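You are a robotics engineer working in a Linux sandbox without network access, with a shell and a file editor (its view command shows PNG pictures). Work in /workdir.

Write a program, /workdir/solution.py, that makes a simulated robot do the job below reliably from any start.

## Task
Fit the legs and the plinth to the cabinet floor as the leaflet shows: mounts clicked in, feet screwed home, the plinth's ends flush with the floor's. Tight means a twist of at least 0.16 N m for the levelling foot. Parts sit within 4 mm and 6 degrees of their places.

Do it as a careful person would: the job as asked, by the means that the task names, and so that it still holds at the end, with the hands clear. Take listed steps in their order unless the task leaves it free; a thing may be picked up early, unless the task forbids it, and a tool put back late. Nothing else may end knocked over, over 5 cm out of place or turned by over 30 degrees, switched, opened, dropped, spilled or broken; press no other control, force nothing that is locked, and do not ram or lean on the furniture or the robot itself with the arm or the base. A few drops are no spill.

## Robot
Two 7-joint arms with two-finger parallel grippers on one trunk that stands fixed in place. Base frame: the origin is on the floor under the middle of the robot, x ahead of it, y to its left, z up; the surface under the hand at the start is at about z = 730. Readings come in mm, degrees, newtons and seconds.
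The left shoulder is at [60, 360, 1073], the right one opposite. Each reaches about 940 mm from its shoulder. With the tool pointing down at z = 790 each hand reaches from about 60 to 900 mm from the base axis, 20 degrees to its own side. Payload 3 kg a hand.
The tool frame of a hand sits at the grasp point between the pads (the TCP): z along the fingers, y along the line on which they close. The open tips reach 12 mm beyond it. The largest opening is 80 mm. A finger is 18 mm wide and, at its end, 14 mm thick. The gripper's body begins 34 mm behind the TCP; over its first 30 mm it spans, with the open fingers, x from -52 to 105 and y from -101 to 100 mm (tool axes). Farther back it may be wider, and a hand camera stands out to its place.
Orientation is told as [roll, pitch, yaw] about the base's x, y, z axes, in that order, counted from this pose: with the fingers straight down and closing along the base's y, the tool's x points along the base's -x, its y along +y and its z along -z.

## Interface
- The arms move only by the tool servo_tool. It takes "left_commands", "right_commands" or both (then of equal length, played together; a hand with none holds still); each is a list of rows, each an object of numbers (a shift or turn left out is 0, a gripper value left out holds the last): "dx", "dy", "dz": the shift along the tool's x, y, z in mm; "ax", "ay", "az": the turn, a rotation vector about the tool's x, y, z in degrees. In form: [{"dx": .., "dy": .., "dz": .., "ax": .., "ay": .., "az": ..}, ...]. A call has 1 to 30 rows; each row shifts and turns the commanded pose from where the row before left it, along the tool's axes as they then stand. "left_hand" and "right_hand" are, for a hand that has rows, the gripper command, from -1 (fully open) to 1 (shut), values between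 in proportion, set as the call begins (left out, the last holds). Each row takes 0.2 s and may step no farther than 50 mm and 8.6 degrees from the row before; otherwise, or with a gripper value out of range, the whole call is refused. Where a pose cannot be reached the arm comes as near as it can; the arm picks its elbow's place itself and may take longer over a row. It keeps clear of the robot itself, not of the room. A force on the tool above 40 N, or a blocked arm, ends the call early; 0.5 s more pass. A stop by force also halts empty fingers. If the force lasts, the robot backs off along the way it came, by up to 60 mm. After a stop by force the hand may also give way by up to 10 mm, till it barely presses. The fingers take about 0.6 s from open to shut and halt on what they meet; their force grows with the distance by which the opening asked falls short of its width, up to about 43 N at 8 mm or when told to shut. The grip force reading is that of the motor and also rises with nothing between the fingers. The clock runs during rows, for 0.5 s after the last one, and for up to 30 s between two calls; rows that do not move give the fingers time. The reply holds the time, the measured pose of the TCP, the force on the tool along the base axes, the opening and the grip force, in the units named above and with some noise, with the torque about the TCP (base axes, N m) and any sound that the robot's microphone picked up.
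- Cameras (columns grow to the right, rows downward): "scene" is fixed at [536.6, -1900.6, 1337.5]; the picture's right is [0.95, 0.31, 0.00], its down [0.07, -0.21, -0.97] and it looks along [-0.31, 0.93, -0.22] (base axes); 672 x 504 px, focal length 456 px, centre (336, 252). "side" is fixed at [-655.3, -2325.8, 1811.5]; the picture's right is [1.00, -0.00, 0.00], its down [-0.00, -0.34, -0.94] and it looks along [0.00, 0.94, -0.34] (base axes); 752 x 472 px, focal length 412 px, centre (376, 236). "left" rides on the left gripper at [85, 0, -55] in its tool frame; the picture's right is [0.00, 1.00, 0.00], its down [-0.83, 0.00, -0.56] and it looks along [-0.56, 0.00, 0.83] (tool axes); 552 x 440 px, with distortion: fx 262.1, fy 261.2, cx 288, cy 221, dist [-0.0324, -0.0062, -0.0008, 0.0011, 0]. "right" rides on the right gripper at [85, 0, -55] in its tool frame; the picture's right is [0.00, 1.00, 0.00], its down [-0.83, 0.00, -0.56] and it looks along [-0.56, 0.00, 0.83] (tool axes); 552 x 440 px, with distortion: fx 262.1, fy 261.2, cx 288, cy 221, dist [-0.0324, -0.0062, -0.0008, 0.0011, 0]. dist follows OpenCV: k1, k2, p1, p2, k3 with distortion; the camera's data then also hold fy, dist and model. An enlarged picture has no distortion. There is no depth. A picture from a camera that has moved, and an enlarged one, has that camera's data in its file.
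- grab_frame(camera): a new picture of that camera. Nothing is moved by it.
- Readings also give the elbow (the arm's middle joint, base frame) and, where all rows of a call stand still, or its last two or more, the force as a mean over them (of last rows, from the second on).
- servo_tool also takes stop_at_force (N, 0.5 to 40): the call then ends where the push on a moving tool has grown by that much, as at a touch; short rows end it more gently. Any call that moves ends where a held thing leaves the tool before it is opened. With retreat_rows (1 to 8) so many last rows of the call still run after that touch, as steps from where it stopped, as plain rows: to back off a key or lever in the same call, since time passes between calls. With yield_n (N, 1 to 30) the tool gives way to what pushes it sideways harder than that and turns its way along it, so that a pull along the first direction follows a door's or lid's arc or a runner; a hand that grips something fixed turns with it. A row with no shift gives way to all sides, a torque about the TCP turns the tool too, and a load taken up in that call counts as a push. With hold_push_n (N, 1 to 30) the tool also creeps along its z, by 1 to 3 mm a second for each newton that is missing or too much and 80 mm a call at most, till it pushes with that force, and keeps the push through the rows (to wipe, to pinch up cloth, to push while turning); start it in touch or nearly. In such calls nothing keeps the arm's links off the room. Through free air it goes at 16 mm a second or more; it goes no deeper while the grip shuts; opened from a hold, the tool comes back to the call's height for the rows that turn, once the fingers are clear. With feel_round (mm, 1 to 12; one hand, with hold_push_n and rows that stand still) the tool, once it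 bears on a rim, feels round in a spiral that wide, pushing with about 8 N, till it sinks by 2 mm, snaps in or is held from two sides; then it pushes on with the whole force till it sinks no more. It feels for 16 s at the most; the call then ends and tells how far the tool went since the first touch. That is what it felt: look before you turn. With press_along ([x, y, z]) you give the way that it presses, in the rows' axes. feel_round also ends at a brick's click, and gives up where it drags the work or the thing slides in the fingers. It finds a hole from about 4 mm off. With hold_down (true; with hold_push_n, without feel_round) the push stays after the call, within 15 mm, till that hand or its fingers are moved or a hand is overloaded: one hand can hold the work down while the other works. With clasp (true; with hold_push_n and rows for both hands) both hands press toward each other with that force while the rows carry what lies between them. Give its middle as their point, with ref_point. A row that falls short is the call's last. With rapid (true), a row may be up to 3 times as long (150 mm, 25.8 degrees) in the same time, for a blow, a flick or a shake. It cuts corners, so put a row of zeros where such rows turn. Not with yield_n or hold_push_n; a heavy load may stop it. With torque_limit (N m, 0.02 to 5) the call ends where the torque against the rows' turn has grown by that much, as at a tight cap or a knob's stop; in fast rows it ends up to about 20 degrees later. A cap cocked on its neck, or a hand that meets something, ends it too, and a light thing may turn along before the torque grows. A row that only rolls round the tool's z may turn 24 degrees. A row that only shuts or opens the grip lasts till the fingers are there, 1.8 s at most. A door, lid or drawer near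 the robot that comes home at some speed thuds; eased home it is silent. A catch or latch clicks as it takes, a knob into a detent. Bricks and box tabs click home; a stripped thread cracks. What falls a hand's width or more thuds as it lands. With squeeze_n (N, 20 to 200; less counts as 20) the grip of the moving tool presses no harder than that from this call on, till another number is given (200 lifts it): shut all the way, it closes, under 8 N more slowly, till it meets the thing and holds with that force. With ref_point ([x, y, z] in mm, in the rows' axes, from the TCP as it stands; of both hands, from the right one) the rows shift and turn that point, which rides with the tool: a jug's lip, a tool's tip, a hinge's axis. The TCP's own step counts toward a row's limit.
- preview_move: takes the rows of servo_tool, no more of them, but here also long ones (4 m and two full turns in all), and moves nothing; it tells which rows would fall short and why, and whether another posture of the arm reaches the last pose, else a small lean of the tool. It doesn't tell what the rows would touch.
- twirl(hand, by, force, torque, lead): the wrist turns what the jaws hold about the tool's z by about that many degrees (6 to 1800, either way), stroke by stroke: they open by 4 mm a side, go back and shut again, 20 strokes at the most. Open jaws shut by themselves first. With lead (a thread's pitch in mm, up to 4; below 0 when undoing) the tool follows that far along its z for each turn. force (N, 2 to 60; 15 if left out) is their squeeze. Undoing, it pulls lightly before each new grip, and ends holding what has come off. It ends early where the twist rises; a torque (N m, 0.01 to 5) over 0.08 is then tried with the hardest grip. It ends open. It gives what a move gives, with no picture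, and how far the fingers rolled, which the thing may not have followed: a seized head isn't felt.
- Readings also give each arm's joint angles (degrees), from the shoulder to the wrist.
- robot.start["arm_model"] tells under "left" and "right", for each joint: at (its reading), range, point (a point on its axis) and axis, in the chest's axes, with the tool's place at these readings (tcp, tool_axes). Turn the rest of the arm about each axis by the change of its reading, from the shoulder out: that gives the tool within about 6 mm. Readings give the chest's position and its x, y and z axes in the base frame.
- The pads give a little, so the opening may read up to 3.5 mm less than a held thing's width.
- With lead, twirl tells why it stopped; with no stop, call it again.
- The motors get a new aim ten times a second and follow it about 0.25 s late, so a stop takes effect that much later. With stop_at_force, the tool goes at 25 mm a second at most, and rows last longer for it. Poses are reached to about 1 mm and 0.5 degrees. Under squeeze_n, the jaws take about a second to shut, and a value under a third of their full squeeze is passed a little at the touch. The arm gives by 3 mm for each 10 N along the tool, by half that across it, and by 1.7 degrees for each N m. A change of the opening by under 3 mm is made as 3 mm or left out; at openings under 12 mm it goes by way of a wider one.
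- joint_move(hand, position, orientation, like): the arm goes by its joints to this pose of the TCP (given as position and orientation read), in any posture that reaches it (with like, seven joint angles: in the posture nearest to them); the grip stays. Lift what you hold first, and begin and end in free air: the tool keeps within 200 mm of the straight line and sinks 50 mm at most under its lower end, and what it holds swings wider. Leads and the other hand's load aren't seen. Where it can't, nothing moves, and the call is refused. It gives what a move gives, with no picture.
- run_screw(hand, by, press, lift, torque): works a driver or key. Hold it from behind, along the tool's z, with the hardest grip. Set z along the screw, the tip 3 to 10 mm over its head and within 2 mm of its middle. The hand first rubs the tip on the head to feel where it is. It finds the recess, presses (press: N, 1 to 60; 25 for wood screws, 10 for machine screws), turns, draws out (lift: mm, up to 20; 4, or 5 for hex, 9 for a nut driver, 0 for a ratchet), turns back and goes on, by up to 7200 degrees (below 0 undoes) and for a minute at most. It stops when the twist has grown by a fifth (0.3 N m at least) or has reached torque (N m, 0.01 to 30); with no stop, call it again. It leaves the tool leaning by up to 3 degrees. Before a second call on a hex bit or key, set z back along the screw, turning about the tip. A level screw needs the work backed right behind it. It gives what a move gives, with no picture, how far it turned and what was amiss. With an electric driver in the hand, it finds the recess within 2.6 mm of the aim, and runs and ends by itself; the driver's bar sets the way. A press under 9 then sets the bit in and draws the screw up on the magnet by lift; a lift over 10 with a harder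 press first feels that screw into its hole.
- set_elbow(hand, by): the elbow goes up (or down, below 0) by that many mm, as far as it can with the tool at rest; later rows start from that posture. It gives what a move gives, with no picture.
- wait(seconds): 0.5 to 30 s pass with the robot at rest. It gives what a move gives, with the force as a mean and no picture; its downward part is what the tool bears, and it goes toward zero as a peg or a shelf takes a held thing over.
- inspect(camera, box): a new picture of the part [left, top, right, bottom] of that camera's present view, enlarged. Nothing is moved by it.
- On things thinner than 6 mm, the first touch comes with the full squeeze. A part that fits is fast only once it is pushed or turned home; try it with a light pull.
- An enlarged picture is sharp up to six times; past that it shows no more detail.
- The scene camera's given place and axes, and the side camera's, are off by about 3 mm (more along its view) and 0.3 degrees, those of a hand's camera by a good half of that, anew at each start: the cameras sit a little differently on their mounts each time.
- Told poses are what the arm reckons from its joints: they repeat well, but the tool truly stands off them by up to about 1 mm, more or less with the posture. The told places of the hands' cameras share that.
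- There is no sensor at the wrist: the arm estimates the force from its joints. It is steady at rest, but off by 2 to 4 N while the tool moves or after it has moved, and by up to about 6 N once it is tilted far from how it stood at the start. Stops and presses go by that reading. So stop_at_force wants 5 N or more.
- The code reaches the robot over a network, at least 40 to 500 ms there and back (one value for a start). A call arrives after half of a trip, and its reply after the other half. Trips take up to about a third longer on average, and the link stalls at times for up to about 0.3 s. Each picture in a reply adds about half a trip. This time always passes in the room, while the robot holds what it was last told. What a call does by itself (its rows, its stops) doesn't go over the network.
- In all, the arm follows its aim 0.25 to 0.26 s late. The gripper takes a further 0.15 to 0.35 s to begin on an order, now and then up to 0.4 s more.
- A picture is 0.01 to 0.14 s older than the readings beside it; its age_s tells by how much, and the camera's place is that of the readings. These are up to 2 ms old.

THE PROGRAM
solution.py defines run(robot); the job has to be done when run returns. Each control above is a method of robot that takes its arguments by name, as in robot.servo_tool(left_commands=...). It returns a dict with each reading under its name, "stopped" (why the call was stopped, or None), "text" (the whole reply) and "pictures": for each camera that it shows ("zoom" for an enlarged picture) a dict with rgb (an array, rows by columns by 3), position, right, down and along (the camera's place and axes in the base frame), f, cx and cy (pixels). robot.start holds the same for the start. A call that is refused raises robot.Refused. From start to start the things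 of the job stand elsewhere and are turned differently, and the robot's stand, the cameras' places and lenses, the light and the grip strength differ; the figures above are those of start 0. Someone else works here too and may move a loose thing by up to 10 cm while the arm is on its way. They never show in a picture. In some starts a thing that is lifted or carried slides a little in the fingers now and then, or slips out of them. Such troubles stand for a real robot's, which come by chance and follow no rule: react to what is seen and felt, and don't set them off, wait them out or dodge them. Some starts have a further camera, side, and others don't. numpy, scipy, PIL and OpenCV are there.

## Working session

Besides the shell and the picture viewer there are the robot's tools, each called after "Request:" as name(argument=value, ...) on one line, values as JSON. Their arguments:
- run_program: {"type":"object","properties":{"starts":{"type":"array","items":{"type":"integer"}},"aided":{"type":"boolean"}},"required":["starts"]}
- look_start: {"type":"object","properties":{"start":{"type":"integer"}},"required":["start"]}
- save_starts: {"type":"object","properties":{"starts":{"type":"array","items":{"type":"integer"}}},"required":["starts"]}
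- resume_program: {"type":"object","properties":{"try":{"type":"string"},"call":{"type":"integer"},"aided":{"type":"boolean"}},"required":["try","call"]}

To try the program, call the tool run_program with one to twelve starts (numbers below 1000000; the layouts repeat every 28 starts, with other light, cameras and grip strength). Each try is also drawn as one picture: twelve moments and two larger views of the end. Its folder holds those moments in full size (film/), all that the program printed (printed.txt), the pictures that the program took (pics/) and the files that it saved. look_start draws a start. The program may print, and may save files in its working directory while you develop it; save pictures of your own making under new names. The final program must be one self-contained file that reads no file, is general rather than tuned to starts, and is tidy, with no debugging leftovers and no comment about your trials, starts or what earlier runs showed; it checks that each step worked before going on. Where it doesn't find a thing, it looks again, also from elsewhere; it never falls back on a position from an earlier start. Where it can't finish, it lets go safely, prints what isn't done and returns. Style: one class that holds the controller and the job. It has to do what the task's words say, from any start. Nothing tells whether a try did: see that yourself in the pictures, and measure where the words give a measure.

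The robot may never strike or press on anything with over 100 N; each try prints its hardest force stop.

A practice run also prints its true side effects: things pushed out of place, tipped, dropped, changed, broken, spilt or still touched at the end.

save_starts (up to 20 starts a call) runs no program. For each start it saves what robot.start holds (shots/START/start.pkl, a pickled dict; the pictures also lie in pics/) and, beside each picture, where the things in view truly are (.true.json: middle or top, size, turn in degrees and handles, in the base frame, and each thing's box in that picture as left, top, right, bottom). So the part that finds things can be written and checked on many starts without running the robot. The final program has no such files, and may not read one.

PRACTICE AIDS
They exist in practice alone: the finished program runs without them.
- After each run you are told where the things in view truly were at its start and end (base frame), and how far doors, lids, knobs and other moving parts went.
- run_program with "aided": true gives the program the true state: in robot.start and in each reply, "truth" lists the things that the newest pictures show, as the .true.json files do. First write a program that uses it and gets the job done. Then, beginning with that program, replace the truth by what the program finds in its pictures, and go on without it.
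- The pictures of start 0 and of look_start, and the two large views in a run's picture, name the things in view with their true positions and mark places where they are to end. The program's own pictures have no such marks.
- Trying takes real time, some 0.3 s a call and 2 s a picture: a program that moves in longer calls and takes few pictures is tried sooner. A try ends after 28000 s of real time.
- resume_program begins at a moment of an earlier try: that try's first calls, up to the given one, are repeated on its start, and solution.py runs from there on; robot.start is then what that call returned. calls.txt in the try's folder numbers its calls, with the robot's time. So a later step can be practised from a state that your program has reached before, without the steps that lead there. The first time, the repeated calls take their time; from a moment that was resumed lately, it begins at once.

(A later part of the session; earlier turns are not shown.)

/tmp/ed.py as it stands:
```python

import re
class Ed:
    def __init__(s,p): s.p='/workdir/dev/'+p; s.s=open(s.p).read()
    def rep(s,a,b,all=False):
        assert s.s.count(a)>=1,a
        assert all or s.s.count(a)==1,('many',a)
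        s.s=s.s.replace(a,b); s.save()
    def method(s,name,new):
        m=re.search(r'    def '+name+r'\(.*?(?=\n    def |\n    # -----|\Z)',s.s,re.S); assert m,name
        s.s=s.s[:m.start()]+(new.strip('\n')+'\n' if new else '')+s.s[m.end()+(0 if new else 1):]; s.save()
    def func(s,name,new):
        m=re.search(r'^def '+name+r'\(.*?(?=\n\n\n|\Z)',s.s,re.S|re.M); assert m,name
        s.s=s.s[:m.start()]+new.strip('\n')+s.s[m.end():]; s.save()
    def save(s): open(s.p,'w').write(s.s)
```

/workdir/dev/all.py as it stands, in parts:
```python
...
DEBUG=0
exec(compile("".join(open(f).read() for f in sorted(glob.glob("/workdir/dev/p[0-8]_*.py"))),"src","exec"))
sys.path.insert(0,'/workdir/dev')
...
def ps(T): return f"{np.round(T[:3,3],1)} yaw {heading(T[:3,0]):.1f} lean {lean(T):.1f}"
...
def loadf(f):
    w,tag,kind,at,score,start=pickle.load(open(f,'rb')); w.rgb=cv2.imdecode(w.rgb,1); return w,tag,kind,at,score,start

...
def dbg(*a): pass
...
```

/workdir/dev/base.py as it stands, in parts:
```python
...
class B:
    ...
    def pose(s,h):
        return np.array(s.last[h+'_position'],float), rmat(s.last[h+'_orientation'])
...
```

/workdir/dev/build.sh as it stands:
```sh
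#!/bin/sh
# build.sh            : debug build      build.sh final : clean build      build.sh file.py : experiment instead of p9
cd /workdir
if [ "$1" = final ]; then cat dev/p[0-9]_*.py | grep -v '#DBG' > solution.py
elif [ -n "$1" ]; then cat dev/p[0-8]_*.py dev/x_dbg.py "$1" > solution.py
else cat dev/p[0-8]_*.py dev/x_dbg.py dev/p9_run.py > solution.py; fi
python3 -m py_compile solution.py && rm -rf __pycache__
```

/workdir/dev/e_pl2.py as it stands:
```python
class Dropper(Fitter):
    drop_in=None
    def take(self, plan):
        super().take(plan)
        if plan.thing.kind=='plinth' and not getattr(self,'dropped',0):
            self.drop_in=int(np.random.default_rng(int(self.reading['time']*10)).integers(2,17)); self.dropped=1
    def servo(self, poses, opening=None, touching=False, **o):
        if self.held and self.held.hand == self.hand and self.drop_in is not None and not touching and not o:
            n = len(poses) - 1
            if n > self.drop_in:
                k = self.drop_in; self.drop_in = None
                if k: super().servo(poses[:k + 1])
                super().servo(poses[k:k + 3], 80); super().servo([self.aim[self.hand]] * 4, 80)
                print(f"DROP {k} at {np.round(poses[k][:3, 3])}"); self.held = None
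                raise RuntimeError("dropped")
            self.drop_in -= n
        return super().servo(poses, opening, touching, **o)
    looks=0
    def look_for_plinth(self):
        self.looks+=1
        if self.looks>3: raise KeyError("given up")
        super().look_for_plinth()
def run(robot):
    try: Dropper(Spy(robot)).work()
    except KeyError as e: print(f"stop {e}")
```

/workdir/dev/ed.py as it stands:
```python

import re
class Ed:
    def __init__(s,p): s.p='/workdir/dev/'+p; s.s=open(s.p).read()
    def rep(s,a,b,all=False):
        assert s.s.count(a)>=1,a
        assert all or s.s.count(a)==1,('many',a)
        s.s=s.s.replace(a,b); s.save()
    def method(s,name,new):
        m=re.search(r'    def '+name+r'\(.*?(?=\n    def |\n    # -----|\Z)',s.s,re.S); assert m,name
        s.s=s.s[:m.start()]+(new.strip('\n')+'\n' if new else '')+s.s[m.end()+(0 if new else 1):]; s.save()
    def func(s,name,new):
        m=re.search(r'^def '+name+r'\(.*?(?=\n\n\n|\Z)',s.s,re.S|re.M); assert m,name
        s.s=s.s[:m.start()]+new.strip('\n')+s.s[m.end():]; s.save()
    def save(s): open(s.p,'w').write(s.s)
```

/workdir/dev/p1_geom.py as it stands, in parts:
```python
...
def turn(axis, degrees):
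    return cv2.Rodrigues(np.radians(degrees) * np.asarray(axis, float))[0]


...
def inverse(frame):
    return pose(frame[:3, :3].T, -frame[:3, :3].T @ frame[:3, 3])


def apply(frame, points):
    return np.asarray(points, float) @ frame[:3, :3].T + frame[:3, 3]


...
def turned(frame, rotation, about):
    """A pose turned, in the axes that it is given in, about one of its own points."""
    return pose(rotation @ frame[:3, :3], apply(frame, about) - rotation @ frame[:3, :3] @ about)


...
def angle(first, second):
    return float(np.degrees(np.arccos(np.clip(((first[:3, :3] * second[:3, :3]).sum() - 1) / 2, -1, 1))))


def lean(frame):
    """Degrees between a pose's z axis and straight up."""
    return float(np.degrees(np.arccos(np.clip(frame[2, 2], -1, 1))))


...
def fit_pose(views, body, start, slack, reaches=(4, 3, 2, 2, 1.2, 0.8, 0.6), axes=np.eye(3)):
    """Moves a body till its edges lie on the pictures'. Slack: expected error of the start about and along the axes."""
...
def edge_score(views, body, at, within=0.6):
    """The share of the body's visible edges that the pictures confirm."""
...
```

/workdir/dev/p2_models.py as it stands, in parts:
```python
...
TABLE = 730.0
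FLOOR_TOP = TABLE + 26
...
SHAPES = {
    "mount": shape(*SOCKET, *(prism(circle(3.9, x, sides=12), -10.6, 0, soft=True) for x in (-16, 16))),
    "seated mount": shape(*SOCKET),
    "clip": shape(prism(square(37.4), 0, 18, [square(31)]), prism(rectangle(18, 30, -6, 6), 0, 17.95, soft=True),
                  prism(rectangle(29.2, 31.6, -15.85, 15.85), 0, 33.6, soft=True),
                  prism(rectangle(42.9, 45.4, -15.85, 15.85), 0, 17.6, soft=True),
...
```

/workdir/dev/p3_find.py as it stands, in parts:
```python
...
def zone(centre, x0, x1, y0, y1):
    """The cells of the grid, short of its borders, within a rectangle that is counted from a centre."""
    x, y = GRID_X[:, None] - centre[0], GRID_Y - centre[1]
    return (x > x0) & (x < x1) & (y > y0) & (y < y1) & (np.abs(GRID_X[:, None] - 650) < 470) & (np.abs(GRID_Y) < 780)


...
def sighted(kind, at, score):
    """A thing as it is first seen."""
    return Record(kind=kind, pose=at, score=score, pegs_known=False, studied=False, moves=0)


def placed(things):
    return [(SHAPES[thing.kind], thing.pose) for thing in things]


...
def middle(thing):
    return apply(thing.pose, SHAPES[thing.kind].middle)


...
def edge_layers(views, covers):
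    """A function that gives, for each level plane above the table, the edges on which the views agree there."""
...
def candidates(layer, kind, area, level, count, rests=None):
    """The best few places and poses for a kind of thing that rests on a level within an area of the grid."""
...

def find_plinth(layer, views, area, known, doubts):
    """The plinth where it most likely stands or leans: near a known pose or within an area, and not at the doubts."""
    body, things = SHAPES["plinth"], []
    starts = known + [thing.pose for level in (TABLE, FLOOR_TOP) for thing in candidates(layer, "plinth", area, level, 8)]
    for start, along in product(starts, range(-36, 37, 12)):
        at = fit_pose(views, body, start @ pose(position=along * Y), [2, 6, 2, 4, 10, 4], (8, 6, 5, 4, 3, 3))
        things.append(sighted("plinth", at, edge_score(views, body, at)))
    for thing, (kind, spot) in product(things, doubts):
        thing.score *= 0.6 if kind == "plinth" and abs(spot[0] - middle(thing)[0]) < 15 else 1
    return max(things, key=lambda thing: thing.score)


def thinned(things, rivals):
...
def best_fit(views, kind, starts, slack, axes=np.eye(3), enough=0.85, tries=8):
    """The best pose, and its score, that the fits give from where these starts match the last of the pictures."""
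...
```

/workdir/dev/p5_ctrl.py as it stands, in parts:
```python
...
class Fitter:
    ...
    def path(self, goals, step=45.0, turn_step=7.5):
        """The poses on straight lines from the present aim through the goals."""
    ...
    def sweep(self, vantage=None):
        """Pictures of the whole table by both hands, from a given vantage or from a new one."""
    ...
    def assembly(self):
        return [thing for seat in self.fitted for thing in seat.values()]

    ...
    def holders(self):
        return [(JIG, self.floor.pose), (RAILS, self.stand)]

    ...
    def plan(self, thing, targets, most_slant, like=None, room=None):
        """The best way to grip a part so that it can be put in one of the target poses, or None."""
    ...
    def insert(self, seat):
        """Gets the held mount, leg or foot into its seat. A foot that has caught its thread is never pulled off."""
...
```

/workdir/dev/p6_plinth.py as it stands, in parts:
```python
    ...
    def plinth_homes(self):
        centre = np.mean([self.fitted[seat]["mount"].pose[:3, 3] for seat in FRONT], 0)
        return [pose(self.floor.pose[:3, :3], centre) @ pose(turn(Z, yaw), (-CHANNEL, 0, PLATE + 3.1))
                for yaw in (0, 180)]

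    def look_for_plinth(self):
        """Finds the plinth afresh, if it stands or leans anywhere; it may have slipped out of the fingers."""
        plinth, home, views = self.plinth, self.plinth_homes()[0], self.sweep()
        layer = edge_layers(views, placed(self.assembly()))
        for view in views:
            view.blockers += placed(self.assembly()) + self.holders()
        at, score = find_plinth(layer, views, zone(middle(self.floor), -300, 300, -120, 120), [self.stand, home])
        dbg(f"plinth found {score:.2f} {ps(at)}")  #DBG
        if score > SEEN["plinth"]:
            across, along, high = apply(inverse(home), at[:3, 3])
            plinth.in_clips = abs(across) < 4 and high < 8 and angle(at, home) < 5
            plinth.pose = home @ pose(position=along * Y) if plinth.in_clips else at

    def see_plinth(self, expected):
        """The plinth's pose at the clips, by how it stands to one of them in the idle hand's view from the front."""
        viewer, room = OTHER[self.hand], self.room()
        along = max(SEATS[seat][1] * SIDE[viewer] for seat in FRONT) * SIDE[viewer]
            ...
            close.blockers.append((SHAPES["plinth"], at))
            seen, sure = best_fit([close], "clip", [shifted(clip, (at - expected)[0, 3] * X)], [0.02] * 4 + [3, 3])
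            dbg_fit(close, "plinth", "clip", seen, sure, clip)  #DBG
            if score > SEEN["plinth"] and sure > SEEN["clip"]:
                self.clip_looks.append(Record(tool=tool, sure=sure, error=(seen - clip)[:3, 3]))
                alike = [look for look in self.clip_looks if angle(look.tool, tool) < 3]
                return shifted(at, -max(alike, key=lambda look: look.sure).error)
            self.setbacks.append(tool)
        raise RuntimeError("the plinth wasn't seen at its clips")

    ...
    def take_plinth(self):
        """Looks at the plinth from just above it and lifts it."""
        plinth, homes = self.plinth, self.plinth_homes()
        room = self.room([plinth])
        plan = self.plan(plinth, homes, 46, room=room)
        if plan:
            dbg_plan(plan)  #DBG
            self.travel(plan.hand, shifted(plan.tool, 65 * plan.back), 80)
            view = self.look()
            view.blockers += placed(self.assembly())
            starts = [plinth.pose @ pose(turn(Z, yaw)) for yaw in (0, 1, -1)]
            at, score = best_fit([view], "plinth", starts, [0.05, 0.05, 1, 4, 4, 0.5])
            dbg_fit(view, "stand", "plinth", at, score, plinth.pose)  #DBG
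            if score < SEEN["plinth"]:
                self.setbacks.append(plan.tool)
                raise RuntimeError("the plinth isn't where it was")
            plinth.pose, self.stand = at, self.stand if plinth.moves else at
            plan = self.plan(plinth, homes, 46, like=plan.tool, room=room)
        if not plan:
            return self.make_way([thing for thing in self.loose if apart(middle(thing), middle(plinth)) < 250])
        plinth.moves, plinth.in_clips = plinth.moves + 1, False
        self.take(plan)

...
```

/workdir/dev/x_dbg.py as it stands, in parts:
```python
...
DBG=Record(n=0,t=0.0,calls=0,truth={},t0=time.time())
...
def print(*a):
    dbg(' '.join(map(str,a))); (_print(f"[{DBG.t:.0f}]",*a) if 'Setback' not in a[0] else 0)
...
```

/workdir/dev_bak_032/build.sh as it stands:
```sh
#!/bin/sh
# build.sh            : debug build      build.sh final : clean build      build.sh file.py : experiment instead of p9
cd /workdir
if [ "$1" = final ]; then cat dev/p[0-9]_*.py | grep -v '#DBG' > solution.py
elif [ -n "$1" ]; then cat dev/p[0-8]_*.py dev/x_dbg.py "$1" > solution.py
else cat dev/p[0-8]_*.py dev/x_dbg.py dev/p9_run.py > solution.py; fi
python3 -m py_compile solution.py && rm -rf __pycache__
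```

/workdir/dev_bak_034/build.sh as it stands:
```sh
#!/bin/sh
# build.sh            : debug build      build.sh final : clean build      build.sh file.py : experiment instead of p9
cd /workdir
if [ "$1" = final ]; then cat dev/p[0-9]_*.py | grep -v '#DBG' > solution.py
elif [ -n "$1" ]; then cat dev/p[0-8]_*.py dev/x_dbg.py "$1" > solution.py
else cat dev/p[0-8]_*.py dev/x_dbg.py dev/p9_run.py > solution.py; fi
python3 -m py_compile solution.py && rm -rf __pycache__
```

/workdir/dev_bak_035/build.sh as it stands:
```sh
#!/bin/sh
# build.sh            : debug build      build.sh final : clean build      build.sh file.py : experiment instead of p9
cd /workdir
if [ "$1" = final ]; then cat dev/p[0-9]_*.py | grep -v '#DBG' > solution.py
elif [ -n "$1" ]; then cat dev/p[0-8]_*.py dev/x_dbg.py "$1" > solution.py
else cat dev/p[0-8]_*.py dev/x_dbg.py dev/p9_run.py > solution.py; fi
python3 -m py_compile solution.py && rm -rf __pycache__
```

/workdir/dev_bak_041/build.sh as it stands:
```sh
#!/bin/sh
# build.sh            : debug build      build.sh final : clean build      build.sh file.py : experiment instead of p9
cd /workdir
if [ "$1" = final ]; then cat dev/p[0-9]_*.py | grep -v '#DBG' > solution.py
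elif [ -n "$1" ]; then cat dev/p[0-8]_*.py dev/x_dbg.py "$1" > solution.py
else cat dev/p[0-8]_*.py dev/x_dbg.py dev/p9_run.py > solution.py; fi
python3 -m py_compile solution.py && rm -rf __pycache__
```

```bash
cd /workdir; python3 - <<'E'
import sys; sys.path.insert(0,'/workdir/dev')
from ed import Ed
Ed('p3_find.py').func('find_plinth','''
def find_plinth(layer, views, area, known, doubts):
    """The plinth where it most likely stands or leans: near a known pose or within an area, and not at the doubts."""
    body, things, starts = SHAPES["plinth"], [], [(at, 1.2) for at in known]
    starts += [(thing.pose, 1) for level in (TABLE, FLOOR_TOP) for thing in candidates(layer, "plinth", area, level, 8)]
    for (start, weight), along in product(starts, range(-36, 37, 12)):
        at = fit_pose(views, body, start @ pose(position=along * Y), [2, 6, 2, 4, 10, 4], (8, 6, 5, 4, 3, 3))
        things.append(sighted("plinth", at, weight * edge_score(views, body, at)))
    for thing, (kind, spot) in product(things, doubts):
        thing.score *= 0.6 if kind == "plinth" and abs(spot[0] - middle(thing)[0]) < 15 else 1
    return max(things, key=lambda thing: thing.score)
''')
e=Ed('p6_plinth.py')
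e.method('look_for_plinth','''
    def look_for_plinth(self):
        """Finds the plinth afresh, if it stands or leans anywhere; it may have slipped out of the fingers."""
        plinth, home, views = self.plinth, self.plinth_homes()[0], self.sweep()
        layer = edge_layers(views, placed(self.assembly()))
        for view in views:
            view.blockers += placed(self.assembly()) + self.holders()
        found = find_plinth(layer, views, zone(middle(self.floor), -300, 300, -120, 120), [self.stand, home],
                            self.doubts)
        dbg(f"plinth found {found.score:.2f} {np.round(middle(found))} {ps(found.pose)}")  #DBG
        if found.score < 0.3:
            raise RuntimeError("the plinth wasn't seen")
        across, along, high = apply(inverse(home), found.pose[:3, 3])
        plinth.in_clips = abs(across) < 4 and high < 8 and angle(found.pose, home) < 12
        plinth.pose = home @ pose(position=along * Y) if plinth.in_clips else found.pose
''')
e.rep('''            starts = [plinth.pose @ pose(turn(Z, yaw)) for yaw in (0, 1, -1)]
            at, score = best_fit([view], "plinth", starts, [0.05, 0.05, 1, 4, 4, 0.5])
''','''            tips, slack = ((0, 8, -8), [2, 5, 1, 4, 4, 2]) if plinth.moves else ((0,), [0.05, 0.05, 1, 4, 4, 0.5])
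            starts = [turned(plinth.pose, turn(Z, yaw) @ turn(Y, tip), 70 * Z) for yaw in (0, 1, -1) for tip in tips]
            at, score = best_fit([view], "plinth", starts, slack)
''')
e.rep('''                self.setbacks.append(plan.tool)
                raise RuntimeError("the plinth isn't where it was")''','''                self.setbacks.append(plan.tool)
                self.doubts.append(("plinth", middle(plinth)))
                raise RuntimeError("the plinth isn't where it was")''')
e.rep('''        raise RuntimeError("the plinth wasn't seen at its clips")''','''        self.doubts.append(("plinth", expected[:3, 3]))
        raise RuntimeError("the plinth wasn't seen at its clips")''')
E
sed -i 's/if self.looks>3/if self.looks>5/' dev/e_pl2.py
cat > /tmp/pl10.py <<'E'
import sys,re,os; sys.path.insert(0,'/workdir/dev')
exec(open('/workdir/dev/all.py').read())
for r in sorted(glob.glob('/workdir/runs/060_*')):
    for n in re.findall(r'f(\d+) stand plinth',open(r+'/log.txt').read()):
        v,tag,kind,at0,sc,st=loadf(f'{r}/f{n}.pkl'); o=[]
        for tips,slack in (((0,), [0.05, 0.05, 1, 4, 4, 0.5]),((0, 8, -8), [2, 5, 1, 4, 4, 2])):
            starts = [turned(st, turn(Z, yaw) @ turn(Y, tip), 70 * Z) for yaw in (0, 1, -1) for tip in tips]
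            at,s=best_fit([v],'plinth',starts,slack)
            o.append(f"{s:.2f} d{np.round(apply(at,70*Z)-apply(at0,70*Z),1)} l{lean(at):.0f}".ljust(36))
        print(r[-8:],n,f'{sc:.2f}',*o,flush=True)
E
python3 /tmp/pl10.py
```

```text
0_start1 128 0.84 0.84 d[-0.   0.4 -0.2] l0            0.86 d[-0.4 -1.1  1.8] l2           
0_start1 129 0.85 0.84 d[-0.   0.3 -0.2] l1            0.85 d[-0.1  2.3  0.3] l1           
_start12 145 0.86 0.86 d[ 0.   0.1 -0.1] l0            0.86 d[ 0.1 -3.   1.1] l0           
_start12 146 0.30 0.30 d[-21.7  12.8   0.6] l0         0.34 d[-17.1   1.5  -4.1] l6        
_start12 147 0.38 0.39 d[-11.8   7.5  -0.1] l0         0.40 d[ 3.1  0.1 -2.3] l7           
_start12 148 0.28 0.29 d[-21.5   2.3   0.4] l0         0.31 d[-2.2  5.6  0.1] l7           
_start14 133 0.85 0.86 d[ 0.   0.7 -0.3] l0            0.87 d[0.3 3.7 0.2] l1              
_start14 134 0.47 0.44 d[ 0.1  4.1 -0.1] l3            0.45 d[0.2 3.  3.5] l3              
_start14 135 0.42 0.44 d[ 0.3 -1.1 -0.2] l3            0.43 d[-0.1  7.9 -1.1] l3           
_start14 136 0.43 0.40 d[ 0.1 -0.1 -0. ] l3            0.45 d[  1.1 -14.7   4.9] l1        
_start19 130 0.75 0.71 d[-0.4  2.5 -0.2] l0            0.78 d[-2.6  4.4 -0.3] l7           
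_start19 131 0.33 0.24 d[-12.3 -14.9   0.5] l0         0.32 d[-1.2 -8.1 -2.9] l7           
_start19 132 0.31 0.24 d[  2.6 -15.4   0.7] l0         0.24 d[ -0.5 -16.4  -0.6] l7        
_start19 133 0.30 0.24 d[-16.2   2.3  -0.2] l0         0.24 d[-5.9  8.5 -3.5] l7           
_start21 129 0.87 0.87 d[-0.  -0.1  0.2] l0            0.87 d[ 0.2  4.3 -1.5] l0           
_start21 130 0.33 0.26 d[ 7.3 -1.7  0. ] l0            0.31 d[ 4.9 -1.9  3.5] l6           
_start21 131 0.33 0.32 d[-22.2  -4.    0. ] l0         0.39 d[-21.    1.    4.6] l1        
_start21 132 0.30 0.32 d[ -2.9 -14.2   0.3] l0         0.38 d[ 19.3 -11.    6.8] l8        
_start24 146 0.83 0.85 d[0.  0.4 0.2] l0               0.85 d[0.5 1.6 0.2] l1              
_start24 147 0.15 0.21 d[-9.1  0.8  0. ] l0            0.22 d[-0.6 -0.4  0.5] l9           
_start24 148 0.20 0.32 d[-9.1 -0.8 -0. ] l0            0.16 d[-8.8 10.7  0.1] l8           
_start24 149 0.15 0.21 d[-9.3  0.5  0. ] l0            0.23 d[-1.5  1.1  2.9] l6           
0_start3 146 0.85 0.84 d[0.1 4.1 0.1] l0               0.86 d[-0.1  6.3  0.4] l1           
0_start3 147 0.84 0.85 d[-0.  -0.8  0.3] l1            0.88 d[-0.1  8.6 -1.8] l1           
_start42 151 0.77 0.76 d[ 0.   0.4 -0.2] l0            0.79 d[-0.2  1.2  0.9] l1           
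_start42 152 0.23 0.31 d[ 1.9 18.3  0.2] l0            0.38 d[19.6 10.6 -3.8] l8           
_start42 153 0.21 0.23 d[19.3  8.9  0.1] l0            0.38 d[16.2 13.7  7. ] l8           
_start42 154 0.28 0.35 d[ 0.7  5.2 -0.1] l0            0.39 d[14.6  7.7  3.2] l6           
0_start6 157 0.83 0.79 d[0.8 9.9 0.2] l0               0.80 d[0.6 6.  0.5] l1              
0_start6 158 0.25 0.24 d[-2.2  4.2  0.4] l0            0.35 d[-4.1 -3.  -4.1] l7           
0_start6 159 0.40 0.28 d[ -2.5 -21.9  -0.2] l0         0.36 d[-3.9 -5.6 -4.8] l7           
0_start6 160 0.33 0.26 d[-11.3   9.9   0.2] l0         0.36 d[-3.5  6.3 -3.8] l7           
_start70 128 0.87 0.89 d[ 0.4  6.4 -0.1] l0            0.89 d[0.3 2.1 2. ] l1              
_start70 129 0.31 0.29 d[-22.6 -10.8  -0.2] l0         0.39 d[-6.7  1.4  5.5] l10          
_start70 130 0.24 0.29 d[-2.3  4.7  0.2] l0            0.40 d[13.1 11.7  5.6] l10          
_start70 131 0.29 0.31 d[13.6 16.4  0.7] l0            0.40 d[17.5 10.7  1.7] l9           
0_start9 114 0.81 0.81 d[ 0.  -0.1  0. ] l0            0.83 d[-0.3  4.8 -1.1] l1           
```

```bash
cd /workdir; dev/build.sh dev/e_pl2.py && echo ok
```

```text
ok
```

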